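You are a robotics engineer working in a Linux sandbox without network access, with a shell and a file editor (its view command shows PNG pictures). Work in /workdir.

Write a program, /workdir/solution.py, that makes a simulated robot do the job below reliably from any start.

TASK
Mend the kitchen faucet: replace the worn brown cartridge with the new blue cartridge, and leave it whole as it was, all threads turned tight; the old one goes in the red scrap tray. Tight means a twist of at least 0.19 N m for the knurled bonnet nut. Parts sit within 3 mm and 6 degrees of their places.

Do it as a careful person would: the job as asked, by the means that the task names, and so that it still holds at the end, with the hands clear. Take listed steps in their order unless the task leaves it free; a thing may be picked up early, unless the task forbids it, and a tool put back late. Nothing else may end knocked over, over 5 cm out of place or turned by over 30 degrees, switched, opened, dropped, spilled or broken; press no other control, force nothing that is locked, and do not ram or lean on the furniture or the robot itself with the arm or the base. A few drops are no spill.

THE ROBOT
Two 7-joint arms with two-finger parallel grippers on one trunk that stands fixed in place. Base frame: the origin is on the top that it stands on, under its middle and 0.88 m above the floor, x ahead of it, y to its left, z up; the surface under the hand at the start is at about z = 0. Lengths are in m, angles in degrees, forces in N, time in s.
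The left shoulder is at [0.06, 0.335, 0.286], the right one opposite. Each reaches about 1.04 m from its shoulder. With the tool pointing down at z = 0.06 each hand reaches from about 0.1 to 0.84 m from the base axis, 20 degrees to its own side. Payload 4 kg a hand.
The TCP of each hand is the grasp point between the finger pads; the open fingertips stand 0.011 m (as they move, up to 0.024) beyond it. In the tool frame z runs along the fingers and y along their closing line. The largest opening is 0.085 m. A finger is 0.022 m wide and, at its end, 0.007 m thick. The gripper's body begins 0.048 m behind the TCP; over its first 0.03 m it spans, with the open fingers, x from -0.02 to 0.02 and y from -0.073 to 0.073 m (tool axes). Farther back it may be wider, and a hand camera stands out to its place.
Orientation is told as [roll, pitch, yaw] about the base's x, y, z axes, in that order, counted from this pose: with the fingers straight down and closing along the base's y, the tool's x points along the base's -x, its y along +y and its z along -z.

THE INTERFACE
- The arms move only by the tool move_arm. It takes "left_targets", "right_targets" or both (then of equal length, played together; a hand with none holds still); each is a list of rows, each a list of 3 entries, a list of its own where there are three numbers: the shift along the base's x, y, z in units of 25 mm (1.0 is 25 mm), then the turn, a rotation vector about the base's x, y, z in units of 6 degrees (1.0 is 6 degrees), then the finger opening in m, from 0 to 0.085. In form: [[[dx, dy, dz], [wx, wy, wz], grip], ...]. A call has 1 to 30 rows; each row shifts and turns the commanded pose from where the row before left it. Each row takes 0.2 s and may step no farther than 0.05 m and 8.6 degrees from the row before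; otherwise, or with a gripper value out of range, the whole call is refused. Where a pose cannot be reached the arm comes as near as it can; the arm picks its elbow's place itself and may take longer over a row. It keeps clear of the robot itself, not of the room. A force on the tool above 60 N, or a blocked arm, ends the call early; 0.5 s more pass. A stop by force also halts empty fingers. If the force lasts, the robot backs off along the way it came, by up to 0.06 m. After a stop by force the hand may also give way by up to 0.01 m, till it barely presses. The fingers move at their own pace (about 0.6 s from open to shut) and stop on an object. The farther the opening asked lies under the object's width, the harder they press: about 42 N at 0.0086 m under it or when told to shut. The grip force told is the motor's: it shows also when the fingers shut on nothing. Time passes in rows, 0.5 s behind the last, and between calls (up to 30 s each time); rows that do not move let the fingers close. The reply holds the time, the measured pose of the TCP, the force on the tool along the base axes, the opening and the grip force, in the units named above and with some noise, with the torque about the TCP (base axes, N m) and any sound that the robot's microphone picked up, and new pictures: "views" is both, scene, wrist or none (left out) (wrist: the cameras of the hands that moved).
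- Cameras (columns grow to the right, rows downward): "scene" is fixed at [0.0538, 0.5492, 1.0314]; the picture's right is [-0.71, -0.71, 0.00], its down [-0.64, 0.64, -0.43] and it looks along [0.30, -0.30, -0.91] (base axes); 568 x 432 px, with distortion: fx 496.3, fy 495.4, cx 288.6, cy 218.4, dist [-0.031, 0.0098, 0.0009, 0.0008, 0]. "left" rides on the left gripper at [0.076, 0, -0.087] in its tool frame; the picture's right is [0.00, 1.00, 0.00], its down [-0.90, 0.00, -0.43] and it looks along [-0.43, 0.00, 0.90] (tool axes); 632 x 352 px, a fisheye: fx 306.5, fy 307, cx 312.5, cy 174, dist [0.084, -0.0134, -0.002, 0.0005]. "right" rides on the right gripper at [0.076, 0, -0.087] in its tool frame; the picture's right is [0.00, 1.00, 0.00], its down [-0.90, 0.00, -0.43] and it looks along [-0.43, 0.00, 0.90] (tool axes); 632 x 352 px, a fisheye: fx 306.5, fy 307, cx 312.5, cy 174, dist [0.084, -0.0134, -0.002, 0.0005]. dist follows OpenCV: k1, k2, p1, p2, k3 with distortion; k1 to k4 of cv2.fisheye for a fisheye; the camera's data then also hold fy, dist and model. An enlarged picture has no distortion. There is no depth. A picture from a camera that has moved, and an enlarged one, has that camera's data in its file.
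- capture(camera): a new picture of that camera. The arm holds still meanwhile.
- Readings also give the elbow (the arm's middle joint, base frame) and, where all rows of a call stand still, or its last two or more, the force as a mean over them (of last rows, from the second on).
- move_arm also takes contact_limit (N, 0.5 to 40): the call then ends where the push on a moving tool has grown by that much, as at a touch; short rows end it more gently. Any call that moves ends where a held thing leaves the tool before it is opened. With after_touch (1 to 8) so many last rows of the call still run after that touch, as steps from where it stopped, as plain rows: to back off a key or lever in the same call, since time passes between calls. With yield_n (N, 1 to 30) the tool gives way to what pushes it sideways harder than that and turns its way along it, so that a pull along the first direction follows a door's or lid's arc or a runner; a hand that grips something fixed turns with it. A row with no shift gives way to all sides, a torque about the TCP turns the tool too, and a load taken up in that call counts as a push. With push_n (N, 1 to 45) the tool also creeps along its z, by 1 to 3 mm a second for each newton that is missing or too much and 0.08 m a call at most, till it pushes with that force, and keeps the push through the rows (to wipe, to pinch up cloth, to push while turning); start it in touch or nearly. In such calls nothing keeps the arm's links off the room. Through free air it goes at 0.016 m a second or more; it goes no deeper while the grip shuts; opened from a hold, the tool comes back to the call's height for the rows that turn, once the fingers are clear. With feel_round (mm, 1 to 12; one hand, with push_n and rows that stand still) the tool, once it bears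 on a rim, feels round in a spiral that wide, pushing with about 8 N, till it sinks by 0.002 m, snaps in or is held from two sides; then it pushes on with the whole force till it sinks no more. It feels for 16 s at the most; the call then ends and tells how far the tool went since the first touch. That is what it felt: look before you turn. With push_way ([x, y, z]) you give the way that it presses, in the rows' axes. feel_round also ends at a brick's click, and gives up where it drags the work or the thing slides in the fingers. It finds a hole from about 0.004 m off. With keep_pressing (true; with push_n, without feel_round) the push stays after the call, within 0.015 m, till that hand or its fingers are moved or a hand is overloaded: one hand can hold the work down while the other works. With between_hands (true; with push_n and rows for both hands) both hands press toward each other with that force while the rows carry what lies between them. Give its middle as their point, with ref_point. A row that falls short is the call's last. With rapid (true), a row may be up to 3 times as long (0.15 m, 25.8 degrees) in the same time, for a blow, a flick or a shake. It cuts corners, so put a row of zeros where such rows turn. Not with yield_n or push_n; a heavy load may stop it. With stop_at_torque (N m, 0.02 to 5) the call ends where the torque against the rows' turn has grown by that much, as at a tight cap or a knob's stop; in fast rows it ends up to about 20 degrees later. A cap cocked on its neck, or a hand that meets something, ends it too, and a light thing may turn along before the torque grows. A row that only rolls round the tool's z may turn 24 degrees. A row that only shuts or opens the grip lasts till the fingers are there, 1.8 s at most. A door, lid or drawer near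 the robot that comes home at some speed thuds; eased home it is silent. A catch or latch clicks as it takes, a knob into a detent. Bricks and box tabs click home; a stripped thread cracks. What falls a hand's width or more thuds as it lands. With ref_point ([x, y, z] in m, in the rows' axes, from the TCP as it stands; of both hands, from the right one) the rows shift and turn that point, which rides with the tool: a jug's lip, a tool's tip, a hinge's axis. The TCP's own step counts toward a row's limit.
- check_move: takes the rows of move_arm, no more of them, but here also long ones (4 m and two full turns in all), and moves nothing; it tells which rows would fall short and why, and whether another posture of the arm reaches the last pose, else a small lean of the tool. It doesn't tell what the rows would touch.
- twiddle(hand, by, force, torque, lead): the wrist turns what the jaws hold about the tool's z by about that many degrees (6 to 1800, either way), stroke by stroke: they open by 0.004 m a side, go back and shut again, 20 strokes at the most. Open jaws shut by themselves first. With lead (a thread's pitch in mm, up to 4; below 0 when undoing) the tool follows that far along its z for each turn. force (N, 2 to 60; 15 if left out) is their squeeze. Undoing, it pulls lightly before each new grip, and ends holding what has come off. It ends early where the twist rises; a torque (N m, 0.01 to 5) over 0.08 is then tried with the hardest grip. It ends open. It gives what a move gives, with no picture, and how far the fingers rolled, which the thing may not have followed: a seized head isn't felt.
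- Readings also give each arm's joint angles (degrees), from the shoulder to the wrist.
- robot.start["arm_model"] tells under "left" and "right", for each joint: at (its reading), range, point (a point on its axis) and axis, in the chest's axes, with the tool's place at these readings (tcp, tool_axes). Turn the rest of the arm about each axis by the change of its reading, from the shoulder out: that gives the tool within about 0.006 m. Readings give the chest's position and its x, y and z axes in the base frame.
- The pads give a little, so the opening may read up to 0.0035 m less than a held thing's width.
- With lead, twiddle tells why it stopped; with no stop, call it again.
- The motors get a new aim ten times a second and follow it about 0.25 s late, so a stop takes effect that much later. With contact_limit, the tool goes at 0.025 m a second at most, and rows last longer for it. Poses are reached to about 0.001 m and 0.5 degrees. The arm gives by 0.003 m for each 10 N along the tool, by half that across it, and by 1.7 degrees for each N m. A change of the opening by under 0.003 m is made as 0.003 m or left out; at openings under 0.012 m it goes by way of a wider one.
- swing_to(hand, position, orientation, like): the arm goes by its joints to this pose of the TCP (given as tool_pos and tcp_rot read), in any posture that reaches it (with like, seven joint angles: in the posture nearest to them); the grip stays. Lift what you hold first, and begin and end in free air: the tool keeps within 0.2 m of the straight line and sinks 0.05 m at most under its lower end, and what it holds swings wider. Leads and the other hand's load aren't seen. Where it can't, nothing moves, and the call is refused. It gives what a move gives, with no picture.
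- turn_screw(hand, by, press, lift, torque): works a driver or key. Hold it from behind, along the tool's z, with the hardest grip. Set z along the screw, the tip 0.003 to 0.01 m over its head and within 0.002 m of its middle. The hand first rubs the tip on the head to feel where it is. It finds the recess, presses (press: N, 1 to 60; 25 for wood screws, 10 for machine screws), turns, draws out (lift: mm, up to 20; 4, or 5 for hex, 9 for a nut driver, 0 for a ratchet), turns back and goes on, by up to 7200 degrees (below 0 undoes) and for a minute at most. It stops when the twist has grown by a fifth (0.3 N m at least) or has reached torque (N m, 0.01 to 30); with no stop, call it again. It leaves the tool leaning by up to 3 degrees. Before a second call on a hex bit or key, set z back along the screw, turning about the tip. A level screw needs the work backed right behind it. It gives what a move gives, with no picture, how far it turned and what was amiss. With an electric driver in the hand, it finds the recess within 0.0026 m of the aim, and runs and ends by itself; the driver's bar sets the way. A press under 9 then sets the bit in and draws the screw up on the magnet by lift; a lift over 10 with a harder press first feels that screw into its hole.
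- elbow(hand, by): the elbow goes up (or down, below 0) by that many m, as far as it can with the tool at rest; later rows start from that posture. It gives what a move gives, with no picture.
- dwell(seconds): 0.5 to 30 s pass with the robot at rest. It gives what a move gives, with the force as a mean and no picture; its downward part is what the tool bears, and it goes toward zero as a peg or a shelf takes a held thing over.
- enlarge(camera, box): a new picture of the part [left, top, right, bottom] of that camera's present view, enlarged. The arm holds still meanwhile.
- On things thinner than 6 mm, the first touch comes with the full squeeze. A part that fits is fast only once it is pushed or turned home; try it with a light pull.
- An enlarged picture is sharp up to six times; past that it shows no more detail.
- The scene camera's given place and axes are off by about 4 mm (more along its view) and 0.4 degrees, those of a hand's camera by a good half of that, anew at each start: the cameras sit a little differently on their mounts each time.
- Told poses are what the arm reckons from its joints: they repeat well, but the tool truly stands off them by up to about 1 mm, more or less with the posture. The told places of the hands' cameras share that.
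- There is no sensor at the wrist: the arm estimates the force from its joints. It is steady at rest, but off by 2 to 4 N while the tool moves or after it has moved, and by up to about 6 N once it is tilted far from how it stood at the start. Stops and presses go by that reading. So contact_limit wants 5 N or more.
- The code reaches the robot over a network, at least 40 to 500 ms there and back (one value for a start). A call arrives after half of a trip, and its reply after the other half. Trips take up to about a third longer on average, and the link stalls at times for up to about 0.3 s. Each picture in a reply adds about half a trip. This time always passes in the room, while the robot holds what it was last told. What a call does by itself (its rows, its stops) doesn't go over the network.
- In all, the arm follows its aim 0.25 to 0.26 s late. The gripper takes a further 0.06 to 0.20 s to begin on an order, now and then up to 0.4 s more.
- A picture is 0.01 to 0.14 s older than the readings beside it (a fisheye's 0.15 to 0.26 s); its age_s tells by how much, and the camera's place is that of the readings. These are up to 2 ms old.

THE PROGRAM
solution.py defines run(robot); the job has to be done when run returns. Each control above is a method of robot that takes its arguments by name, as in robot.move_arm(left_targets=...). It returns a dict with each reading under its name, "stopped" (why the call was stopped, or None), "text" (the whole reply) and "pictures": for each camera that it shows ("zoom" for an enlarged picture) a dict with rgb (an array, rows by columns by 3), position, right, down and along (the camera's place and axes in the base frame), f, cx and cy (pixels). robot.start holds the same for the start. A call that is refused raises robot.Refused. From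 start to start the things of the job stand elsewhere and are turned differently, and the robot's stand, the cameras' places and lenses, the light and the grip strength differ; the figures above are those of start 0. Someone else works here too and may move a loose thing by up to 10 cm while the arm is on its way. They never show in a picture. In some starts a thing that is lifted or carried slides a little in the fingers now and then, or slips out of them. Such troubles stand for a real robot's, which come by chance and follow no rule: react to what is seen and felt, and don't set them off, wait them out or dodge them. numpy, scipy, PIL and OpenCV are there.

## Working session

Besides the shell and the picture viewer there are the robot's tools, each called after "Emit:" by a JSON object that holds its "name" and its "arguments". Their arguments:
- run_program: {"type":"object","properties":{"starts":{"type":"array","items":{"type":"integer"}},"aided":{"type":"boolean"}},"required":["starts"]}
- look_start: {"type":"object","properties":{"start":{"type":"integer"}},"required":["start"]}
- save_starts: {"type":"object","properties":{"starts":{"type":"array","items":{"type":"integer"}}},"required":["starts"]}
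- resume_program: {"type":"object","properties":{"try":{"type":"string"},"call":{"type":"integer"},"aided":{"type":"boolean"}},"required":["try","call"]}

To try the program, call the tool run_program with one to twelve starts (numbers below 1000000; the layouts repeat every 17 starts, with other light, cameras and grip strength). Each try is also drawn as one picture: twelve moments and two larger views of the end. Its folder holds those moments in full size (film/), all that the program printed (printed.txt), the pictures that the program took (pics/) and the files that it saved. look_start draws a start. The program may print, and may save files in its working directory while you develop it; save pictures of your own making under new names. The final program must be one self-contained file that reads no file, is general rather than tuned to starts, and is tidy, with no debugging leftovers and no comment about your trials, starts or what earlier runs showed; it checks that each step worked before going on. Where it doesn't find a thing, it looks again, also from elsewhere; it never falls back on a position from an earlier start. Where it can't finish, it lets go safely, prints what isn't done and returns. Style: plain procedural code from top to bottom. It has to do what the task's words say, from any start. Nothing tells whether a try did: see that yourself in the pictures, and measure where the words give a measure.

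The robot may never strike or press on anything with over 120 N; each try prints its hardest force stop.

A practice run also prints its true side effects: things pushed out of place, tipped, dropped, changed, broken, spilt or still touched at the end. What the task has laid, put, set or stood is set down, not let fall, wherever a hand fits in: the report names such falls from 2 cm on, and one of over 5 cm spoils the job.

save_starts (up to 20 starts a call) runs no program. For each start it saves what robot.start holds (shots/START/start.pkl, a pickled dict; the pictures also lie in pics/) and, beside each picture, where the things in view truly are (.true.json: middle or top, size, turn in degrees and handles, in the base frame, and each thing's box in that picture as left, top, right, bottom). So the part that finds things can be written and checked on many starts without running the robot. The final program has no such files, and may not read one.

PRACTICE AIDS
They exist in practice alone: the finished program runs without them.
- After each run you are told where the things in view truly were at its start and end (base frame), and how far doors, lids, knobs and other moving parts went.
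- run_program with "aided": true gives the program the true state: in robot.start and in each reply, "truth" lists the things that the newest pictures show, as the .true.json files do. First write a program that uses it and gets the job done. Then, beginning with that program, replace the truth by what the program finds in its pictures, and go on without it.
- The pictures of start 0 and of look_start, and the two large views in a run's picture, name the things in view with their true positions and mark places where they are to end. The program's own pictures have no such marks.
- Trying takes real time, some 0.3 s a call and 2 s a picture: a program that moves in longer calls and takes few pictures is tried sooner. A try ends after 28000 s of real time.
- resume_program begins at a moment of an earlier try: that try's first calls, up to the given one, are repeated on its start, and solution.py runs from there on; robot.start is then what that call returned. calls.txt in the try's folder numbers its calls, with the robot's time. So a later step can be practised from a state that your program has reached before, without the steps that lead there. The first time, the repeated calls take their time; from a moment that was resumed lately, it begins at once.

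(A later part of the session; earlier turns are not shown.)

```bash
cd /workdir && python3 dev/sum.py 025 | head -150; tail -20 /tmp/t13.txt; wc -l dev/src/*.py
```

```text
== 025_start213 371 713.2 end cpu 36 unwinds 1
   50 105.9 identified new 0.67 [28.4 -190.7 15.3] y50.6 t0.3 13s
  marks le .71/.79 do .70/.80 nu .82/.86 ri .74/.79 ol .72/.76 ne .77/.82 | tw 0.49 0.46 -0.03 snap
  errs le -0.2,0.9,0.1 do 0.3,0.6,-0.3 nu -0.1,0.8,-0.2 ri 0.2,0.8,0.1 ol 0.3,1.2,0.0 ne -0.2,1.1,0.2
== 025_start217 397 772.9 end cpu 35 unwinds 1
   50 111.6 identified new 0.77 [26.6 -185.5 15.2] y144.7 t0.1 12s
  marks le .73/.77 do .70/.76 nu .81/.84 ri .69/.79 ol .71/.75 ne .72/.80 | tw 0.67 0.66 -0.03 snap
  errs le 1.3,-0.5,0.0 do 1.2,0.2,-0.3 nu 1.0,0.1,0.0 ri 1.6,-0.4,0.1 ol 0.3,-1.3,0.3 ne 0.7,-0.7,0.3
== 025_start220 362 844.8 end cpu 35 unwinds 1
   55 135.9 identified new 0.79 [50.2 -193.7 14.2] y51.6 t0.1 12s
  marks le .73/.80 do .69/.80 nu .82/.88 ri .73/.80 ol .77/.78 ne .79/.81 | tw 1.14 1.13 0.23 snap
  errs le 0.7,0.0,-0.1 do 1.1,0.2,-0.5 nu 1.0,0.3,-0.4 ri 1.4,0.4,0.1 ol 0.8,-0.2,0.1 ne 0.5,0.1,0.1
== 025_start221 370 776.3 end cpu 37 unwinds 1
   52 118.0 identified new 0.63 [-115.4 -139.7 14.3] y17.2 t0.3 13s
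   211 452.1 play {'push_n': 10, 'feel_round': 3} True [1.2 0.3 145. ] y28.2 t0.5 F [0.5, -0.2, 1.3] M [-0.01, -0.05, -0.01] ['the left tool went since 
  marks le .74/.80 do .70/.78 nu .81/.85 ri .75/.80 ol .70/.77 ne .74/.80 | tw 0.68 0.68 -0.08 snap
  errs le -0.7,0.1,0.1 do 0.1,0.6,-0.3 nu 0.1,0.3,-0.3 ri 0.1,0.2,-0.1 ol 0.2,0.7,-0.1 ne -0.5,0.5,0.0
== 025_start222 394 793.6 end cpu 36 unwinds 1
   53 118.7 identified new 0.73 [31.6 -135.5 15.1] y-95.2 t0.1 13s
  marks le .74/.77 do .69/.76 nu .82/.84 ri .72/.79 ol .73/.74 ne .78/.81 | tw 0.77 0.76 -0.05 snap
  errs le -0.3,0.2,-0.1 do 0.2,0.3,0.0 nu -0.1,0.2,0.3 ri 0.3,0.0,0.3 ol -0.5,0.8,0.3 ne -0.4,0.4,0.4
== 025_start223 483 1052.4 end cpu 35 unwinds 1
   50 130.0 identified new 0.75 [57.2 -154.8 14.8] y145.4 t0.1 12s
  marks le .72/.78 do .69/.77 nu .80/.85 ri .76/.79 ol .72/.77 ne .73/.81 | tw 1.2 1.17 0.08 snap
  errs le -0.3,0.2,0.1 do -0.4,0.1,-0.5 nu -0.4,0.2,-0.3 ri 0.2,-0.1,0.0 ol -0.5,0.4,-0.1 ne -0.6,0.4,-0.3
== 025_start224 489 958.8 end cpu 36 unwinds 1
   49 120.2 identified new 0.71 [85.6 -74.3 15.3] y-81.0 t0.2 12s
  marks le .75/.78 do .69/.77 nu .82/.85 ri .72/.81 ol .71/.77 ne .79/.81 | tw 0.76 0.72 -0.04 snap
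  errs le 0.4,-0.2,-0.1 do 0.9,-0.1,-0.4 nu 0.8,-0.2,-0.3 ri 1.4,0.0,0.0 ol 0.7,-0.1,-0.2 ne 0.1,-0.3,0.1
== 025_start225 420 838.9 end cpu 36 unwinds 1
   51 118.2 identified new 0.61 [36.2 -149.9 15.3] y173.2 t0.2 12s
  marks le .70/.78 do .68/.76 nu .79/.84 ri .73/.79 ol .66/.71 ne .74/.78 | tw 0.45 0.43 -0.2 snap
  errs le 0.7,0.1,-0.2 do 0.6,-0.1,-0.3 nu 0.5,0.3,-0.3 ri 0.6,0.2,0.1 ol 0.2,-0.1,0.0 ne -0.2,0.4,0.0
== 025_start226 445 874.4 end cpu 36 unwinds 1
   57 127.9 identified new 0.78 [25.9 -150. 15.3] y-73.0 t0.1 12s
  marks le .74/.78 do .71/.79 nu .83/.86 ri .75/.80 ol .73/.79 ne .77/.80 | tw 0.42 0.42 -0.04 snap
  errs le 0.1,0.0,0.0 do 0.7,-0.4,-0.2 nu 0.4,0.0,-0.2 ri 0.5,-0.2,-0.1 ol -0.5,-0.1,0.1 ne 0.0,-0.2,0.1
== 025_start227 387 824.8 end cpu 35 unwinds 1
   49 120.5 identified new 0.76 [31.5 -195.2 15.2] y128.1 t0.2 12s
  marks le .73/.79 do .69/.77 nu .80/.84 ri .73/.79 ol .68/.76 ne .72/.81 | tw 0.82 0.94 0.04 snap
  errs le 0.6,0.5,-0.1 do 0.9,0.3,-0.4 nu 0.8,0.3,-0.2 ri 1.1,0.0,0.1 ol 0.2,-0.1,0.1 ne 0.6,-0.3,0.1
== 025_start228 429 926.0 end cpu 36 unwinds 1
   50 125.7 identified new 0.75 [-103.5 -194.9 14.5] y-93.5 t0.1 12s
  marks le .75/.79 do .70/.79 nu .84/.85 ri .73/.79 ol .69/.77 ne .77/.82 | tw 0.22 0.23 -0.08 snap
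  errs le 0.3,-0.4,-0.1 do 0.6,-0.6,-0.5 nu 0.5,-0.4,-0.4 ri 0.6,-0.5,0.0 ol -0.2,-0.5,-0.2 ne 0.0,-0.3,-0.1
== 025_start229 371 698.6 end cpu 35 unwinds 1
   54 111.8 identified new 0.74 [60.1 -169.2 15.3] y-49.1 t0.1 12s
  marks le .72/.77 do .69/.77 nu .79/.84 ri .73/.80 ol .74/.78 ne .76/.82 | tw 0.99 1.01 0.05 snap
  errs le 0.4,0.4,-0.3 do 0.9,0.5,-0.5 nu 0.7,0.6,-0.4 ri 1.0,0.3,-0.2 ol 0.2,0.1,-0.3 ne 0.4,0.3,0.0
021217 006 old 0.65>0.65 OK  d2 t79/80 off20 10s
021217 007 old 0.60>0.60 OK  d2 t79/80 off3 11s
021217 008 old 0.64>0.64 OK  d2 t90/90 off5 11s
021217 009 new 0.76>0.76 OK  d1 t0/0 off1 11s
021217 010 new 0.74>0.74 OK  d1 t0/0 off1 10s
021217 011 ring 0.68>0.68 OK  d1 t3/0 off18 3s
021218 002 new 0.79>0.79 OK  d0 t0/0 off6 11s
021218 003 lever 0.26>0.26 bad d97 t15/92 off88 13s
021218 005 lever 0.64>0.64 OK  d1 t91/92 off21 14s
021218 007 lever 0.57>0.57 OK  d2 t91/92 off32 13s
021218 009 lever 0.68>0.68 OK  d2 t1/0 off33 14s
021218 010 dome 0.66>0.66 OK  d1 t0/0 off1 5s
021218 011 ring 0.78>0.78 OK  d1 t1/0 off0 4s
021218 012 dome 0.66>0.66 OK  d1 t0/0 off1 4s
021218 013 lever 0.66>0.66 OK  d1 t1/0 off34 14s
021219 002 new 0.76>0.76 OK  d2 t0/0 off3 9s
021219 003 nut 0.66>0.66 OK  d2 t0/0 off19 5s
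021219 004 old 0.66>0.66 OK  d2 t0/0 off4 11s
021219 005 nut 0.76>0.76 OK  d3 t0/0 off2 6s
021219 006 lever 0.74>0.74 OK  d2 t2/1 off34 12s
  173 dev/src/1_geo.py
  151 dev/src/2_shapes.py
  219 dev/src/3_see.py
  224 dev/src/4_arm.py
  343 dev/src/5_find.py
  240 dev/src/6_move.py
  254 dev/src/7_job.py
 1604 total
```

```bash
cd /workdir && cat dev/src/1_geo.py dev/src/2_shapes.py dev/src/3_see.py
```

```text
"""Replace the cartridge of a kitchen faucet.

The faucet is taken apart from the top, its parts are laid on the green mat, the worn cartridge is
set into the tray, and all is put together again round the new one. Parts are found by fitting
their outlines to the pictures of the hand's camera. One that has been moved or has slipped is
looked for, stood upright again and taken anew.

Lengths are in mm, angles in degrees, poses are 4 x 4 matrices in the robot's base frame. The bench
frame has its origin on the faucet's axis, x toward the wall and y toward the mat.
"""
from contextlib import suppress
from functools import lru_cache
from itertools import islice, product
from types import SimpleNamespace

import cv2
import numpy as np
from scipy.spatial.transform import Rotation

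S = SimpleNamespace()
UP = np.array([0., 0., 1.])


class Mishap(Exception):
    """A step went wrong and may be tried anew."""


class Stuck(Exception):
    """The job cannot go on."""


# ---------------------------------------------------------------- poses and solids

def pose(at=(0, 0, 0), yaw=0, pitch=0, roll=0):
    T = np.eye(4)
    T[:3, :3] = Rotation.from_euler('xyz', [roll, pitch, yaw], degrees=True).as_matrix()
    T[:3, 3] = at
    return T


def nudge(step):
    """The pose made of a shift and a rotation vector."""
    T = pose(step[:3])
    T[:3, :3] = Rotation.from_rotvec(step[3:], degrees=True).as_matrix()
    return T


def shifted(T, by):
    T = T.copy()
    T[:3, 3] += by
    return T


def inverse(T):
    return np.linalg.inv(T)


def apply(T, points):
    return np.asarray(points) @ T[:3, :3].T + T[:3, 3]


def norm(v):
    return np.sqrt(np.einsum('...i,...i', v, v))


def unit(v):
    return v / (norm(v)[..., None] + 1e-9)


def wrap(angle):
    return (angle + 180) % 360 - 180


def heading(v):
    return np.degrees(np.arctan2(v[1], v[0]))


def tilt(T):
    return angle_between(T[:3, 2], UP)


def angle_between(a, b):
    return np.degrees(np.arccos(np.clip(unit(a) @ unit(b), -1, 1)))


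def turn_between(A, B):
    return np.degrees(Rotation.from_matrix(A[:3, :3].T @ B[:3, :3]).magnitude())


def swing(a, b):
    """The least turn that takes direction a to b, as a rotation vector."""
    return unit(np.cross(a, b) + [1e-6, 0, 0]) * angle_between(a, b)


def turned(by):
    return nudge([0, 0, 0, *by])


def lattice(xs, ys, zs=0):
    return np.stack(np.meshgrid(xs, ys, zs, indexing='ij'), -1).astype(float)


def cylinder(radius, low, high, at=(0, 0), top=0., bottom=0., hollow=False):
    """An upright cylinder; top and bottom are the radii that its rims are rounded by."""
    T = pose((*at, (low + high) / 2))
    return SimpleNamespace(T=T, back=inverse(T), half=np.array([radius, radius, (high - low) / 2]),
                           round=True, top=top, bottom=bottom, hollow=hollow)


def box(xs, ys, zs, pitch=0, fillet=0., hollow=False):
    T = pose(np.mean([xs, ys, zs], axis=1), pitch=pitch)
    return SimpleNamespace(T=T, back=inverse(T), half=np.ptp([xs, ys, zs], axis=1) / 2,
                           round=False, top=fillet, bottom=fillet, hollow=hollow)


def distance(bodies, points):
    """Signed distance from points to the nearest of some (shape, pose) pairs."""
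    nearest = np.full(points.shape[:-1], np.inf)
    for shape, T in bodies:
        gap, back = np.inf, inverse(T)
        for solid in shape:
            x, y, z = apply(solid.back @ back, points.reshape(-1, 3)).T
            fillet = np.where(z > 0, solid.top, solid.bottom)
            sides = [np.hypot(x, y), abs(z)] if solid.round else [abs(x), abs(y), abs(z)]
            over = np.array(sides) - solid.half[-len(sides):, None] + fillet
            d = norm(np.maximum(over, 0).T) + np.minimum(over.max(0), 0) - fillet
            gap = np.maximum(gap, -d) if solid.hollow else np.minimum(gap, d)
        nearest = np.minimum(nearest, gap.reshape(nearest.shape))
    return nearest


def skin(shape):
    """Points spread over the outside of a shape."""
    points = []
    for solid in shape:
        if not solid.hollow:
            step = max(4, solid.half.min() / 2.5)
            grid = lattice(*[np.linspace(-1, 1, int(2 * h / step) + 2) for h in solid.half]).reshape(-1, 3)
            grid = grid[abs(grid).max(1) == 1]
            if solid.round:
                grid[:, :2] = unit(grid[:, :2]) * abs(grid[:, :2]).max(1, keepdims=True)
            points.append(apply(solid.T, grid * solid.half))
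    return np.concatenate(points)


def wires(shape, step):
    """The curves that edges in a picture come from, as rows of point, tangent and rounding radius."""
    rows = []
    for solid in shape:
        curves = []
        if solid.round:
            radius, _, half = solid.half
            angle = np.linspace(0, 2 * np.pi, int(2 * np.pi * radius / step) + 4, endpoint=False)
            out = np.stack([np.cos(angle), np.sin(angle), 0 * angle], 1)
            for side, fillet in ((1, solid.top), (-1, solid.bottom)):
                rim = out * (radius - fillet) + [0, 0, side * (half - fillet)]
                curves.append((rim, np.cross([0, 0, 1], out), fillet))
            heights = np.arange(solid.bottom - half + step / 2, half - solid.top, step)
            if not solid.hollow:
                curves.append((np.outer(heights, [0, 0, 1]), [0, 0, 1], radius))
        else:
            core = solid.half - solid.top
            for i, along in enumerate(np.eye(3)):
                line = np.outer(np.arange(step / 2 - core[i], core[i], step), along)
                for corner in ((0, 1, 1), (0, 1, -1), (0, -1, 1), (0, -1, -1)):
                    curves.append((line + np.roll(corner, i) * core, along, solid.top))
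        for points, tangent, fillet in curves:
            tangents = np.broadcast_to(tangent, points.shape) @ solid.T[:3, :3].T
            for radius in {fillet, -fillet}:
                rows.append(np.c_[apply(solid.T, points), tangents, np.full(len(points), radius)])
    return np.concatenate(rows)


# ---------------------------------------------------------------- what the things look like

def part(title, shape, seat, aside, bands, rests, flats=(), keyed=False):
    """A loose part, in a frame at the middle of its underside.

    `seat` is the height of that frame on the faucet, `aside` its place on the board. It can be gripped
    across `bands` (width, height), of which the first is the one to fit it by, and by `flats` (width,
    a frame whose y is the closing line). `rests` are those of its directions that may point up when
    it is not upright. A `keyed` part fits one way round only.
    """
    points = skin(shape)
    points = points[distance([(shape, np.eye(4))], points) < 2]
    return SimpleNamespace(title=title, shape=shape, skin=points, middle=UP * points[:, 2].mean(), seat=seat,
                           aside=aside, bands=bands, rests=np.array(rests), flats=flats, keyed=keyed,
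                           wires={step: wires(shape, step) for step in (1.5, 4)})


CARTRIDGE = [cylinder(17.5, 0, 11.4), cylinder(17.5, 11.4, 38.6), cylinder(16.7, 30, 39.5), cylinder(12, 39.5, 54),
             cylinder(10.5, 50, 55.5), box((-5.1, 5.1), (-5.1, 5.1), (55.5, 74)),
             box((-3.8, 3.8), (-3.8, 3.8), (70, 76)), box((-20.8, -17.3), (-3.1, 3.1), (10.2, 35.4))]
LEVER = [cylinder(19, 0, 25.4, top=3.6), box((-85.2, -16), (-7.5, 7.5), (22, 29.2), pitch=8.2, fillet=1.6),
         cylinder(2.9, 28.3, 28.4, at=(4, 5)), cylinder(2.9, 28.3, 28.4, at=(4, -5)),
         box((-5.2, 5.2), (-5.2, 5.2), (0, 17), hollow=True)]
DOME = [cylinder(28, 0, 49.3, top=8.5), cylinder(25.8, 0, 45.8, top=6, hollow=True),
        cylinder(13.4, 45.8, 49.3, hollow=True)]
NUT = [cylinder(25, 0, 41.2), cylinder(24.3, 30, 42), cylinder(22.2, 0, 37.6, hollow=True),
       cylinder(13.4, 37.6, 42, hollow=True)]
RING = [cylinder(18.3, 0, 8), cylinder(13.4, 0, 8, hollow=True)]
LEVER_ARM = pose((-42, 0, 24.4), pitch=8.2)
LYING, HEAD_DOWN = (-1, 0, 0), (0, 0, -1)
PARTS = {
    'lever': part('lever', LEVER, 137.2, (55, 315), [(38, 12), (38, 7), (38, 3)],
                  [(0.14, 1, 0), (0.14, -1, 0), (-0.1, 0, -1), (0.4, 0, 1)],
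                  [(7.2, LEVER_ARM @ pose(roll=90)), (15, LEVER_ARM)], keyed=True),
    'dome': part('dome cover', DOME, 87, (55, 240), [(56, 24), (56, 32), (56, 16)], [LYING, HEAD_DOWN],
                 [(49.3, pose((18, 0, 24.65), roll=90))]),
    'nut': part('bonnet nut', NUT, 90, (25, 165), [(50, 21), (50, 30), (50, 12)], [LYING, HEAD_DOWN],
                [(42, pose((16, 0, 21), roll=90))]),
    'ring': part('pressure ring', RING, 119, (-50, 165), [(36.6, 9.5), (36.6, 4)], [LYING]),
    **{name: part(title, CARTRIDGE, 79, (55, -165), [(24, 50), (35, 28), (35, 18)],
                  [LYING, (-1, 0, -0.33)], [(76, pose(UP * 38, roll=90))], keyed=True)
       for name, title in (('old', 'worn cartridge'), ('new', 'new cartridge'))},
}
PITCH = 1.5

# What stands still, in the bench frame.
MAT = box((-130, 110), (130, 350), (0, 17))
FLOORS = [box((-500, 700), (-1200, 1200), (-200, 0)),               # bench top
          box((-140, 120), (-360, 360), (-50, 15)), MAT,            # job board
          box((-122, 62), (-112, 112), (0, 29)),                    # cleats
          box((-110, 50), (-100, 100), (0, 45)),                    # stone slab
          box((-143, -33), (377, 637), (-50, 16)),                  # panels beyond the board's ends
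          box((-145, 63), (-655, -370), (-50, 19))]
FAUCET = [cylinder(33, 45, 50), cylinder(28, 45, 87), cylinder(21.5, 87, 101),
          box((-138, -22), (-11, 11), (58, 84), pitch=10), cylinder(11, 62, 85, at=(-127, 0))]
AROUND = [box((-61, -9), (-198, -146), (15, 24)),                   # jig
          box((240, 260), (-190, 240), (-40, 300), pitch=36),       # leaflet
          box((140, 500), (-700, -270), (0, 145)),                  # tools behind the board
          box((5, 500), (540, 800), (0, 60))]                       # batteries
BOARD_SPACE = [box((-140, 120), (-360, 360), (0, 86))]              # where a loose part may turn up
SHELF = [box((158, 900), (-1200, 1200), (328, 1200))]               # with all the space above it
TRAY = [box((-70, 70), (-55, 55), (0, 43)), box((-64, 64), (-49, 49), (19, 90), hollow=True)]
TRAY_FLOOR, TRAY_PLACE = 19, (-10, -290)
SPOTS = lattice(np.arange(-95, 76, 15), [-180, -165, -150, *np.arange(165, 316, 15)]).reshape(-1, 3)

# The robot, in the base frame.
SHOULDERS = {'left': np.array([60, 335, 286]), 'right': np.array([60, -335, 286])}
ROBOT = [cylinder(50, 0, 340, at=at[:2]) for at in SHOULDERS.values()]
BEHIND = [box((-400, -60), (-1500, 1500), (0, 1200))]
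SENSE = {'left': -1, 'right': 1}
UPPER_ARM, FOREARM, WRIST = 420.8, 314.4, 309.5


def reach(width):
    """How far the fingers' ends stand beyond the TCP."""
    return np.sqrt(57.15 ** 2 - (width / 2 - 5.1) ** 2) - 32.2


@lru_cache(None)
def gripper(width):
    """The shape of the fingers at an opening, and points on the whole hand and wrist."""
    half, end = width / 2, -reach(width)
    shape = [box((-20, 20), (-half - 31, half + 31), (46, 80))]
    for side in (1, -1):
        shape += [box((-11, 11), (side * half, side * (half + 7.5)), (end, end + 40)),
                  box((-12, 12), (side * (half + 7.5), side * (half + 17)), (end + 15, end + 40)),
                  box((-20, 20), (side * max(half - 8, 0), side * (half + 31)), (end + 40, 46))]
    behind = [cylinder(42, 70, 145), cylinder(50, 145, 365), box((60, 100), (-21, 21), (77, 117), pitch=25.5),
              box((30, 84), (-48, 48), (142, 175))]
    return SimpleNamespace(shape=shape, skin=skin(shape + behind))


def floor_under(points):
    """The height of the surface under some points."""
    local, height = apply(inverse(S.bench), points), 0
    for solid in FLOORS:
        over = (abs(local - solid.T[:3, 3]) < solid.half)[..., :2].all(-1)
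        height = np.maximum(height, over * (solid.T[2, 3] + solid.half[2]))
    return np.where(in_tray(points), TRAY_FLOOR, height)


def in_tray(points):
    return (abs(apply(inverse(S.tray), points)) < TRAY[1].half)[..., :2].all(-1)


def other_parts(name=None):
    return [(PARTS[other].shape, T) for other, T in S.where.items() if other != name and T is not None]


def loose_parts(but):
    """Names and poses of the parts that are known to lie off the faucet."""
    return [(name, T) for name, T in S.where.items() if name != but and T is not None and off_axis(T[:3, 3]) > 30]


def things(but=None):
    """What may hide a part or stand in the hand's way on the board."""
    return [(FAUCET, S.bench), (TRAY, S.tray), *other_parts(but)]


def room(but=None):
    return [(FLOORS + AROUND, S.bench), (ROBOT, np.eye(4)), *things(but)]


def walls():
    """What the hand cannot pass over."""
    return [(SHELF, S.bench), (BEHIND, np.eye(4))]


def seat(name):
    return S.bench @ pose(UP * PARTS[name].seat)


def centre(name, T):
    return apply(T, PARTS[name].middle)


def off_axis(point):
    return norm(point[:2] - S.bench[:2, 3])


def below(name, point):
    """About where a part comes down when it falls from a point."""
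    if off_axis(point) < 25:
        return centre(name, seat(name))
    return np.r_[point[:2], floor_under(point) + 15]


def lowest(name, T):
    return apply(T, PARTS[name].skin)[:, 2].min()


# ---------------------------------------------------------------- outlines in pictures

FAINT = 0.015


def make_view(picture, mount=np.eye(4), hidden=()):
    """A picture with its camera's pose and its colour gradients; `hidden` are bodies that block it."""
    eye = np.eye(4)
    eye[:3] = np.transpose([picture['right'], picture['down'], picture['along'],
                            np.multiply(picture['position'], 1000)])
    shades = cv2.GaussianBlur(np.log(picture['rgb'].astype(np.float32) + 20), (0, 0), 1.0)
    slopes = [cv2.Sobel(shades, -1, i, 1 - i, scale=1 / 8) for i in (1, 0)]
    return SimpleNamespace(picture=picture, shades=shades, slopes=slopes, eye=eye @ mount, hidden=hidden)


def project(view, points):
    picture = view.picture
    seen = (np.asarray(points) - view.eye[:3, 3]) @ view.eye[:3, :3]
    aside = norm(seen[..., :2]) + 1e-9
    angle = np.arctan2(aside, seen[..., 2])
    if picture.get('model') == 'fisheye':
        radius = angle * np.polyval([*picture['dist'][::-1], 1], np.minimum(angle, 1.4) ** 2)
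    else:
        radius = np.tan(np.minimum(angle, 1.4))
        if picture.get('model') == 'radial':
            radius = radius * np.polyval([*picture['dist'][1::-1], 1], np.minimum(radius, 1) ** 2)
    focal = np.array([picture['f'], picture.get('fy', picture['f'])])
    return seen[..., :2] * (radius / aside)[..., None] * focal + [picture['cx'], picture['cy']]


def scale(view, point):
    """Pixels to the mm at a point."""
    return view.picture['f'] / norm(point - view.eye[:3, 3])


def within(view, pixels, margin=0):
    return ((pixels >= margin) & (pixels < np.subtract(view.picture['rgb'].shape[1::-1], 1 + margin))).all(-1)


def sample(image, pixels):
    """An image's values at a table of places."""
    return cv2.remap(image, pixels.astype(np.float32), None, cv2.INTER_LINEAR)


def outline(name, T, view, step=1.5, others=()):
    """Points of a part that show as edges in a view, with their pixels and the edges' normals."""
    rows = PARTS[name].wires[step]
    points, tangents = apply(T, rows[:, :3]), rows[:, 3:6] @ T[:3, :3].T
    aside = np.cross(tangents, view.eye[:3, 3] - points)
    sine = np.minimum(abs(rows[:, 6:]) / norm(aside)[:, None], 1)
    points = points + unit(aside) * rows[:, 6:] * np.sqrt(1 - sine ** 2)
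    points = points + np.cross(unit(aside), tangents) * abs(rows[:, 6:]) * sine
    bodies = [(PARTS[name].shape, T)]
    keep = (abs(distance(bodies, points)) < 0.25) & within(view, project(view, points), 3)
    points, tangents = points[keep], tangents[keep]
    rays = unit(view.eye[:3, 3] - points)
    for lengths in (np.arange(1, 6, 1.5), np.arange(7, 70, 2.5)):
        keep = distance(bodies, points[:, None] + rays[:, None] * lengths[:, None]).min(1) > -0.15
        points, tangents, rays = points[keep], tangents[keep], rays[keep]
    blockers = [*others, *view.hidden]
    if blockers:
        span = norm(view.eye[:3, 3] - points)[:, None, None] - 40
        steps = np.linspace(0.2, 1, 24)[:, None] ** 2
        keep = distance(blockers, points[:, None] + rays[:, None] * span * steps).min(1) > 0
        points, tangents = points[keep], tangents[keep]
    cells = np.round(project(view, points) / (0.8 * step * scale(view, T[:3, 3])))
    keep = np.unique(cells, axis=0, return_index=True)[1]
    points, tangents = points[keep], tangents[keep]
    pixels = project(view, points)
    return points, pixels, unit(project(view, points + 0.1 * tangents) - pixels) @ [[0, 1], [-1, 0]]


def edges_near(view, pixels, normals, span):
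    """Edges that cross each normal within `span` pixels: their offsets and their strengths, 0 to 1."""
    offsets = np.arange(-np.ceil(span) - 1, np.ceil(span) + 2)
    places = pixels[:, None] + normals[:, None] * offsets[:, None]
    gx, gy = (sample(slope, places) for slope in view.slopes)
    nx, ny = normals.T[:, :, None, None]
    across, along = norm(gx * nx + gy * ny), norm(gy * nx - gx * ny)
    before, here, after = across[:, :-2], across[:, 1:-1], across[:, 2:]
    peak = (here > before) & (here >= after)
    clear = np.maximum(here - 1.5 * along[:, 1:-1], 0)
    fraction = 0.5 * (after - before) / np.maximum(2 * here - before - after, 1e-6)
    return offsets[1:-1] + fraction * peak, peak * clear ** 2 / (clear ** 2 + FAINT ** 2)


def refine(name, T, views, spread, others=(), axes=np.eye(4), camera_spread=()):
    """Move a part's pose till its outline lies on the pictures' edges.

    `spread` tells how far the pose may be off along and about the `axes`. With `camera_spread`,
    the way that the camera sits on the hand is fitted too, and put right.
    """
    spread = np.r_[spread, camera_spread] + 1e-6
    basis = [nudge(0.01 * axis) for axis in np.eye(6)]
    total = np.zeros(len(spread))
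    for span in (3, 1.5, 0.8, 0.5):
        frame = shifted(axes, centre(name, T) - axes[:3, 3])
        slopes, offsets, strengths = [], [], []
        for view in views:
            points, pixels, normals = outline(name, T, view, others=others)
            if len(points):
                size = scale(view, T[:3, 3])
                moves = [frame @ step @ inverse(frame) for step in basis]
                moves += [view.eye @ inverse(step) @ inverse(view.eye) for step in basis]
                moved = np.array([project(view, apply(move, points)) for move in moves[:len(spread)]])
                slopes.append(((moved - pixels) * normals).sum(-1).T / (0.01 * size))
                offset, strength = edges_near(view, pixels, normals, 2 * span * size)
                offsets.append(offset / size)
                strengths.append(strength)
        if not slopes:
            break
        step = np.zeros(len(spread))
        for width in np.linspace(0.8, 0.4, 5) * span:
            matrix, pull = np.diag(spread ** -2), -total * spread ** -2
            for slope, offset, strength in zip(slopes, offsets, strengths):
                weight = strength * np.exp(-0.5 * ((offset - (slope @ step)[:, None]) / width) ** 2)
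                weight /= (weight.sum(1, keepdims=True) + 0.3) * (2 * span) ** 2
                matrix = matrix + (slope.T * weight.sum(1)) @ slope
                pull = pull + slope.T @ (weight * offset).sum(1)
            step = np.linalg.solve(matrix, pull)
        total += step
        T = frame @ nudge(step[:6]) @ inverse(frame) @ T
        if len(camera_spread):
            S.mount = S.mount @ nudge(step[6:])
            for view in views:
                view.eye = view.eye @ nudge(step[6:])
    return T


def support(name, T, views, others=()):
    """How well the pictures bear out the visible outline of a part, 0 to 1."""
    total, count = 0, 20
    for view in views:
        points, pixels, normals = outline(name, T, view, others=others)
        if len(points):
            width = max(0.5 * scale(view, T[:3, 3]), 0.8)
            offset, strength = edges_near(view, pixels, normals, 2 * width)
            total += (strength * np.exp(-0.5 * (offset / width) ** 2)).max(1).sum()
            count += len(points)
    return total / count


def slide(name, guesses, shifts, views, others=()):
    """Each guessed pose, moved by that one of the shifts with which it roughly matches best; the best first."""
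    fields = []
    for view in views:
        gx, gy = view.slopes
        xx, yy, xy = (gx * gx).sum(-1), (gy * gy).sum(-1), (gx * gy).sum(-1)
        directions = np.dstack([xx - yy, 2 * xy]) / (xx + yy + FAINT ** 2)[..., None]
        fields.append(cv2.GaussianBlur(directions, (0, 0), 1.8 * scale(view, guesses[0][:3, 3])))
    ranked = []
    for T in guesses:
        total, count = np.zeros(len(shifts)), 30
        for view, field in zip(views, fields):
            points, _, normals = outline(name, T, view, 4, others)
            if len(points):
                nx, ny = normals.T
                found = sample(field, project(view, points + shifts[:, None]))
                total += (found * np.transpose([nx * nx - ny * ny, 2 * nx * ny])).sum((1, 2))
                count += len(points)
        ranked.append((total.max() / count, shifted(T, shifts[total.argmax()])))
    return [T for _, T in sorted(ranked, key=lambda entry: -entry[0])]


# ---------------------------------------------------------------- colours in pictures

def tint(view, colour):
    """Where a picture is red, green or blue, 0 to 1."""
    red, green, blue = np.moveaxis(view.shades, -1, 0)
    lead = {'red': red - green - 0.55, 'green': np.minimum(green - red, green - blue - 0.03), 'blue': blue - red - 0.1}
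    return np.clip(lead[colour] / 0.1, 0, 1)


def spread_over(points, views, images):
    """What each view's image holds at a table of points."""
    return np.array([sample(image, project(view, points)) for view, image in zip(views, images)])


def patch(views, colour, frame, grid, half):
    """At each point of a 4 mm grid: how well a rectangle of that colour, with no more of it round, fits there."""
    plan = spread_over(apply(frame, grid), views, [tint(view, colour) for view in views]).max(0)
    sizes = [tuple(int(h / 4 + rim) * 2 + 1 for h in half[1::-1]) for rim in (0, 8)]
    inner, outer = (cv2.boxFilter(plan, -1, size, normalize=False) for size in sizes)
    return (2 * inner - outer) / np.prod(sizes[0])


def best_place(frames, grid, score):
    """The best score over a grid in each of some frames, and the pose at which it is reached."""
    best = -np.inf, None
    for frame in frames:
        scores = score(frame)
        if scores.max() > best[0]:
            best = scores.max(), frame @ pose(grid.reshape(-1, 3)[scores.argmax()])
    return best


def spot_bench(views):
    """How well the green mat and the red tray show, 0 to 1, and the bench frame that they give."""
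    grid = lattice(np.arange(-100, 900, 4), np.arange(-1000, 1000, 4))[:, :, 0]

    def score(frame):
        return (0.7 * patch(views, 'green', frame, grid + [*MAT.T[:2, 3], 17], MAT.half)
                + 0.3 * patch(views, 'red', frame, grid + [*TRAY_PLACE, 33], TRAY[0].half))

    rough = best_place([pose(yaw=yaw) for yaw in range(-40, 41, 5)], grid, score)[1]
    return best_place([pose(yaw=heading(rough[:, 0]) + yaw) for yaw in range(-4, 5)], grid, score)


def spot_tray(views):
    """How well the tray shows, 0 to 1, and its frame; in doubt, it is where it was."""
    grid = lattice(np.arange(-260, 260, 4), np.arange(-260, 260, 4))[:, :, 0]

    def score(frame):
        unmoved = (norm(grid) < 5) * (turn_between(frame, S.tray) < 1)
        return patch(views, 'red', frame, grid + UP * 40, TRAY[0].half) + 0.08 * unmoved

    return best_place([S.tray @ pose(yaw=yaw) for yaw in range(-90, 90, 5)], grid, score)
```

```bash
cd /workdir && cat dev/src/4_arm.py dev/src/7_job.py
```

```text
# ---------------------------------------------------------------- the arm

MARGIN = 12
SHORTEST_SPAN, MOST_ROLL = 252, 160
OVERHEAD = pose((-20, 0, 300))


def read(what):
    return S.reading[f'{S.hand}_{what}']


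def opening():
    return 1000 * read('width')


def hand_pose():
    """The hand's frame: at the TCP, x toward the camera, y along the closing line, z up the arm."""
    roll, pitch, yaw = read('tcp_rot')
    return pose(np.multiply(read('tool_pos'), 1000), yaw, pitch, roll) @ pose(yaw=180)


def held_pose():
    return hand_pose() @ S.held.inside


def split(T):
    """An orientation as a yaw and the lean that follows it."""
    lean = swing(UP, T[:3, 2])
    return heading((turned(-lean) @ T)[:, 0]), lean


def posture(T):
    """How the arm stands with its elbow up and the hand at T.

    `span` is from the shoulder to the wrist, `droop` that part of the wrist's bend which goes downward.
    """
    out = apply(T, UP * WRIST) - SHOULDERS[S.hand]
    span, way = norm(out), unit(out)
    along = (UPPER_ARM ** 2 - FOREARM ** 2 + span ** 2) / (2 * span)
    elbow = way * along + unit(UP - way * way[2]) * np.sqrt(max(UPPER_ARM ** 2 - along ** 2, 0))
    forearm, ahead = unit(out - elbow), unit(out * [1, 1, 0])
    steadied = forearm + ahead * max(0.35 - forearm @ ahead, 0)
    droop = heading([-forearm[2], forearm @ ahead]) + heading([T[2, 2], T[:3, 2] @ ahead])
    return SimpleNamespace(span=span, elbow=SHOULDERS[S.hand] + elbow, bearing=heading(out), droop=droop,
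                           lean=heading([elbow[2], elbow @ ahead]), bend=angle_between(forearm, -T[:3, 2]),
                           roll=-heading(steadied @ T[:3, :3]))


def reachable(T):
    """Whether the arm can bring the hand to T without its wrist going under the shelf."""
    arm, raised = posture(T), shifted(T, UP * (20 + 2 * tilt(T)))
    return (SHORTEST_SPAN < arm.span < 700 and arm.droop > 0 and arm.bend < 108
            and abs(arm.roll) < MOST_ROLL - 15 * (tilt(T) < 35) and clearance(raised, 85, walls()) > 8)


def strain(T):
    """By how many degrees the wrist comes near its limits."""
    arm = posture(T)
    return max(abs(arm.roll) - 120, 0) + max(10 - arm.droop, 0)


def clearance(T, width, bodies, load=None):
    """How near the hand at T, with what it carries, comes to some bodies."""
    points = gripper(round(width)).skin
    if load is not None:
        points = np.r_[points, apply(load.inside, PARTS[load.name].skin)]
    return distance(bodies, apply(T, points)).min()


def play(steps, still=2, **options):
    """Move by steps of shift and turn, then stand still. Tells whether one of the options ended it."""
    rows = [[(np.array(step[:3]) / 25).tolist(), (np.array(step[3:]) / 6).tolist(), S.grip / 1000]
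            for step in [*steps, *np.zeros((still, 6))]]
    for first in range(0, len(rows), 30):
        S.reading = S.robot.move_arm(**{f'{S.hand}_targets': rows[first:first + 30]}, **options)
        S.snapped |= 'snap' in str(S.reading.get('heard'))
        if S.held and opening() < S.held.width - 6:
            name = S.held.name
            S.hints[name], S.held = below(name, centre(name, held_pose())), None
            raise Mishap(f'the {PARTS[name].title} slipped out of the fingers')
        if S.reading['stopped'] and not options:
            S.bumps += 1
            raise (Mishap if S.bumps < 4 else Stuck)(S.reading['stopped'])
        if S.reading['stopped']:
            return True
    return False


def steps_through(poses, stride):
    steps, last = [], hand_pose()
    for T in poses:
        shift = T[:3, 3] - last[:3, 3]
        turn = Rotation.from_matrix(T[:3, :3] @ last[:3, :3].T).as_rotvec(degrees=True)
        count = int(max(norm(shift) / stride, norm(turn) / 8.2)) + 1
        steps += [np.r_[shift, turn] / count] * count
        last = T
    return steps


def off_by(T):
    """How far the hand is from a pose, a degree counting as a mm."""
    return max(norm(T[:3, 3] - hand_pose()[:3, 3]), turn_between(T, hand_pose()))


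def go(T, stride=25, **options):
    return play(steps_through([T], stride), **options)


def settle(T, tolerance=0.35):
    for _ in range(2):
        if off_by(T) > tolerance:
            go(T)
    if off_by(T) > 4:
        raise Mishap('the hand cannot get to where it should')


def fingers(width):
    S.grip = float(np.clip(width, 0, 85))
    play([], still=1)


def straight_line(start, goal):
    """Poses from start to goal, turning the way round that the wrist's roll allows."""
    (yaw, lean), (last_yaw, last_lean) = split(start), split(goal)
    arm, last_arm = posture(start), posture(goal)
    about = last_arm.roll - arm.roll + wrap(last_arm.bearing - arm.bearing)
    first = np.r_[start[:3, 3], lean, yaw]
    change = np.r_[goal[:3, 3] - start[:3, 3], last_lean - lean, about + wrap(last_yaw - yaw - about)]
    count = int(max(norm(change[:3]) / 24, norm(change[3:]) / 8)) + 2
    return [nudge(key[:6]) @ pose(yaw=key[6]) for key in np.linspace(first, first + change, count)]


def route(goals, bodies):
    """A way through some poses that passes over some bodies, or None. It keeps farther off after each bump."""
    line, margin = [hand_pose()], MARGIN + 20 * S.bumps
    for goal in goals:
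        line += straight_line(line[-1], goal)[1:]
    lifts = np.zeros(len(line))
    for i, T in enumerate(line):
        while True:
            raised = shifted(T, UP * lifts[i])
            arm = posture(raised)
            lacking = max(margin - clearance(raised, opening(), bodies, S.held), SHORTEST_SPAN - arm.span, -arm.droop)
            if lacking <= 0:
                break
            lifts[i] += lacking + 3
            if lifts[i] > 330:
                return None
    levels = np.array([T[2, 3] for T in line])
    heights = levels + lifts
    for i in np.flatnonzero(lifts):
        heights[max(i - 1, 0):i + 2] = np.maximum(heights[max(i - 1, 0):i + 2], levels[i] + lifts[i])
    heights = np.minimum(np.maximum.accumulate(heights), np.maximum.accumulate(heights[::-1])[::-1])
    way = [shifted(T, UP * rise) for T, rise in zip(line, heights - levels)]
    rolls = np.unwrap([posture(T).roll for T in way], period=360)
    way = [T @ pose(yaw=np.clip(roll, -MOST_ROLL, MOST_ROLL) - roll) for T, roll in zip(way, rolls)]
    free = all(clearance(T, opening(), bodies, S.held) > 3 and clearance(T, opening(), walls()) > 0 for T in way)
    return [way[0], *way, way[-1], goals[-1]] if free else None


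def raise_elbow():
    if 1000 * read('elbow')[2] < posture(hand_pose()).elbow[2] - 20:
        S.reading = S.robot.elbow(hand=S.hand, by=0.3)


def follow_route(goal):
    """Go to a pose by a free way: low with a part in the hand, else high enough for any that has been moved.

    The elbow sinks when the hand leans over, so it is raised now and then.
    """
    drawn_back = [shifted(T, -60 * S.bench[:3, 0]) for T in (hand_pose(), goal)]
    overhead = S.bench @ OVERHEAD
    detours = [], drawn_back, [overhead], [drawn_back[0], overhead, drawn_back[1]]
    for high, detour in product([False] if S.held else [True, False], detours):
        way = route([*detour, goal], room() + [(BOARD_SPACE, S.bench)] * high)
        if way:
            break
    else:
        raise Mishap('there is no free way for the hand')
    leg = []
    for T in way:
        if leg and angle_between(T[:3, 2], hand_pose()[:3, 2]) > 24:
            play(steps_through(leg, 30))
            raise_elbow()
            leg = []
        leg.append(T)
    play(steps_through(leg, 30))


def unwind():
    """Take the twist out of the arm, above the mat, with the upper arm upright and the wrist almost straight."""
    out = pose(SHOULDERS[S.hand], heading(S.bench[:, 0]) + 55) @ pose((378, 0, -65), pitch=-30)
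    follow_route(out @ pose(yaw=np.copysign(70, posture(hand_pose()).roll)))
    arm, sense = posture(hand_pose()), SENSE[S.hand]
    like = [sense * arm.bearing, arm.lean, 0, read('joint angles')[3], 0, arm.bend, sense * arm.roll]
    try:
        S.reading = S.robot.swing_to(hand=S.hand, position=read('tool_pos'), orientation=read('tcp_rot'),
                                     like=np.array(like).tolist())
    except S.robot.Refused as refusal:
        print(f'The arm keeps its posture: {refusal}')


def travel(goal, tolerance=2):
    joints = read('joint angles')
    if abs(joints[2]) > 75 or joints[5] < 0:
        unwind()
    follow_route(goal)
    raise_elbow()
    settle(goal, tolerance)


def free_for_travel(T, width, bodies, load=None):
    return reachable(T) and clearance(T, width, bodies, load) > MARGIN


def park(hand, yaw):
    """Move a hand out to its own side, for a bench that is turned by `yaw`."""
    S.hand, S.grip = hand, 85
    here, shoulder = hand_pose(), SHOULDERS[hand]
    place = apply(pose(shoulder, yaw), (220, 120 * np.sign(shoulder[1]), 135))
    turn = heading(place - shoulder) - heading(here[:3, 3] - shoulder)
    go(shifted(pose(yaw=turn) @ shifted(here, -here[:3, 3]), place), 35)


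# ---------------------------------------------------------------- the faucet

STROKE = 190
TWIST = 0.3
ENGAGED = {'new': 3, 'ring': 3, 'nut': 8, 'dome': 3, 'lever': 14}


def above_seat(name, T):
    """How far above its seat a part is; infinite unless it stands on the faucet the right way."""
    off = inverse(seat(name)) @ T
    askew = PARTS[name].keyed and abs(heading(off[:, 0])) > 6
    return np.inf if askew or norm(off[:2, 3]) > 3 or tilt(off) > 5 else off[2, 3]


def roll_to(roll, height):
    """Turn the open hand round the faucet's axis to a roll of the wrist, at a height."""
    goal = pose((*S.bench[:2, 3], height), heading(S.bench[:3, 3] - SHOULDERS[S.hand]) + roll)
    play(steps_through(straight_line(hand_pose(), goal), 25), still=0)
    raise_elbow()
    settle(goal, 0.7)


def screw(by, **options):
    """Turn the hand about the vertical, following the nut's thread."""
    count = int(abs(by) / 8) + 1
    return play([np.array([0, 0, PITCH / 360, 0, 0, 1]) * by / count] * count, **options)


def unscrew():
    """Undo the nut stroke by stroke, till it follows a light pull; it is then left in the grip."""
    height = hand_pose()[2, 3]
    for stroke in range(14):
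        gripping = hand_pose()
        if not go(shifted(gripping, UP * 7), 2, contact_limit=9):
            return
        go(gripping)
        fingers(62)
        roll_to(-STROKE / 2, height + min(stroke * STROKE * PITCH / 360, 4))
        fingers(0)
        screw(STROKE, still=0)
    raise Stuck('the bonnet nut does not come off')


def twist():
    """The torque about the vertical, read at rest."""
    play([], still=4)
    return read('moment')[2]


def bears_twist():
    """Turn the nut on in small steps; tells whether it stands against the twist that counts as tight."""
    fingers(62)
    idle = twist()
    fingers(0)
    for _ in range(12):
        screw(-2, still=0)
        if twist() - idle > TWIST + 0.1:
            break
    loaded = twist()
    fingers(62)
    return loaded - twist() > TWIST


def tighten():
    """Run the nut down its thread till it has twice proved tight."""
    height = PARTS['nut'].seat + PARTS['nut'].bands[0][1] + reach(50) - 6
    fingers(62)
    travel(S.bench @ pose(UP * (height + 55)))
    go(S.bench @ pose(UP * height), 5, contact_limit=10)
    proofs = 0
    for _ in range(20):
        roll_to(STROKE / 2, height)
        fingers(44)
        proofs += screw(-STROKE, still=0, stop_at_torque=0.25) and bears_twist()
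        fingers(62)
        if proofs == 2:
            break
    roll_to(0, height)
    go(hand_pose() @ BACK_OFF)
    if not proofs:
        raise Mishap('the bonnet nut does not get tight')


def press_lever():
    """Press the lever onto its stem with the shut fingers, twisting a little to and fro, till it snaps home."""
    touching = S.bench @ pose(UP * (S.where['lever'][2, 3] + 28 + reach(0)))
    travel(shifted(touching, UP * 30))
    fingers(0)
    for angle, force in ((1, 0), (2, 0), (2, 49), (3, 52), (3, 54)):
        go(shifted(touching, -UP * 20), 4, contact_limit=8)
        play([], still=12, push_n=45)
        for _ in range(8):
            if not S.snapped and norm(np.array(read('contact_force'))) < force:
                play([(0, 0, -0.8, 0, 0, 0)], still=3)
        if not S.snapped:
            play([(0, 0, 0, 0, 0, angle * way) for way in (1, 0, -1, -1, 0, 1) * 4])
        go(shifted(touching, UP * 30))
        if S.snapped:
            return fingers(70)
    raise Mishap('the lever does not snap home')


def held_gap():
    return held_pose()[2, 3] - PARTS[S.held.name].seat


def insert():
    """Lower the held part onto the faucet, feeling for its place if it catches, and let it go."""
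    name = S.held.name
    clear = (101 if name == 'new' else 155) + MARGIN + 3 - PARTS[name].seat
    travel(fitting_pose(S.held, clear))
    for yaw in (0, 3, -3, 6, -6) if PARTS[name].keyed else (0, 0, 0):
        check_hold()
        turn = S.bench @ pose(yaw=yaw) @ inverse(S.bench)
        above = turn @ fitting_pose(S.held, clear - MARGIN)
        go(above)
        settle(above, 0.3)
        go(turn @ fitting_pose(S.held, -5), 5, contact_limit=8)
        play([], still=5, push_n=12)
        if held_gap() > ENGAGED[name] + 1.5:
            play([], push_n=10, feel_round=3)
        if held_gap() < ENGAGED[name] + 1.5:
            if name != 'nut':
                play([], still=10, push_n=20)
            gap = held_gap()
            let_go()
            confirm(name, shifted(seat(name), UP * max(gap, 0)), ON_AXIS)
            return
        go(shifted(hand_pose(), UP * (clear - held_gap())), 8)
    raise Mishap(f'the {PARTS[name].title} does not go in')


# ---------------------------------------------------------------- the job

def carry_out(grasp, width, fits):
    """Take a part as planned, and fit it, turn it over or set it down."""
    come_to(grasp, width)
    take(grasp)
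    if fits:
        insert()
    else:
        set_down()


def make_room(name):
    """Take a neighbour away that crowds a part, or else push the part into the open."""
    points = apply(S.where[name], PARTS[name].skin)
    for other, T in loose_parts(name):
        if distance([(PARTS[other].shape, T)], points).min() < SPACING - 4:
            chosen = plan(other, T, False)
            if chosen:
                return carry_out(*chosen)
    for hand, by in shoves(name, S.where[name]):
        return shove(name, hand, by)
    raise Stuck(f'the {PARTS[name].title} lies where the hand cannot take it')


def shift_part(name, to_fit):
    """Bring a part one move nearer to the faucet, or to its place on the board."""
    chosen = plan(name, S.where[name], to_fit)
    if chosen is None:
        review(name)
        chosen = plan(name, S.where[name], to_fit)
    if chosen is None:
        make_room(name)
    else:
        carry_out(*chosen)


def take_off(name):
    """A step in getting a part from the faucet onto the board; tells whether it stands there."""
    T = locate(name)
    done = tilt(T) < 5 and T[2, 3] < 21 and norm(apply(S.bench, SPOTS) - T[:3, 3]).min() < 30
    if not done:
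        shift_part(name, False)
    return done


def scrap(name):
    """A step in getting a part into the tray; tells whether it has been set down there."""
    T = locate(name)
    if not in_tray(centre(name, T)) or (name not in S.laid and plan(name, T, False)):
        shift_part(name, False)
        return False
    fingers(85)
    travel(sights_of(S.tray[:3, 3])[0][0])
    find_tray([look()])
    return in_tray(centre(name, confirm(name, T)))


def put_on(name):
    """A step in getting a part onto the faucet; tells whether it is home."""
    gap = above_seat(name, locate(name))
    if gap > ENGAGED[name]:
        shift_part(name, True)
        return False
    if name == 'nut':
        tighten()
    elif name == 'lever':
        press_lever()
    else:
        return True
    if above_seat(name, confirm(name, seat(name), ON_AXIS)) < 2:
        return True
    shift_part(name, False)
    return False


def persist(step, *names):
    """Repeat a step, through any mishaps, till it tells that it is done."""
    for _ in range(16):
        try:
            if S.held:
                set_down()
            if S.unsure and names:
                review(*names)
            if step(*names):
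                return
        except Mishap as mishap:
            S.unsure = True
            print(f'Trying anew: {mishap}.')
    raise Stuck('a step keeps going wrong')


def withdraw():
    """Let go of what is held, and take the hand clear."""
    if S.held:
        release()
    if S.tray is not None:
        fingers(opening() + 12)
        follow_route(S.bench @ OVERHEAD)


def run(robot):
    S.__dict__.update(robot=robot, reading=robot.start, tray=None, held=None, snapped=False, bumps=0,
                      where=dict.fromkeys(PARTS), hints={}, last={}, laid=set(), unsure=False, taken=[])
    steps = [('find the job board', find_bench),
             ('find the faucet', find_faucet),
             ('find the tray and the new cartridge', take_stock),
             *[(f'take off the {PARTS[name].title}', take_off, name) for name in ('lever', 'dome', 'nut', 'ring')],
             ('scrap the worn cartridge', scrap, 'old'),
             *[(f'fit the {PARTS[name].title}', put_on, name) for name in ('new', 'ring', 'nut', 'dome', 'lever')],
             ('see that the worn cartridge is still in the tray', scrap, 'old')]
    try:
        while steps:
            persist(*steps[0][1:])
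            steps.pop(0)
        print('The faucet is mended.')
    except (Stuck, robot.Refused) as trouble:
        print(f"Stopped: {trouble}. Not done: {', '.join(step[0] for step in steps)}.")
    try:
        withdraw()
    except (Mishap, Stuck, robot.Refused) as trouble:
        print(f'The hand is not clear: {trouble}.')
```

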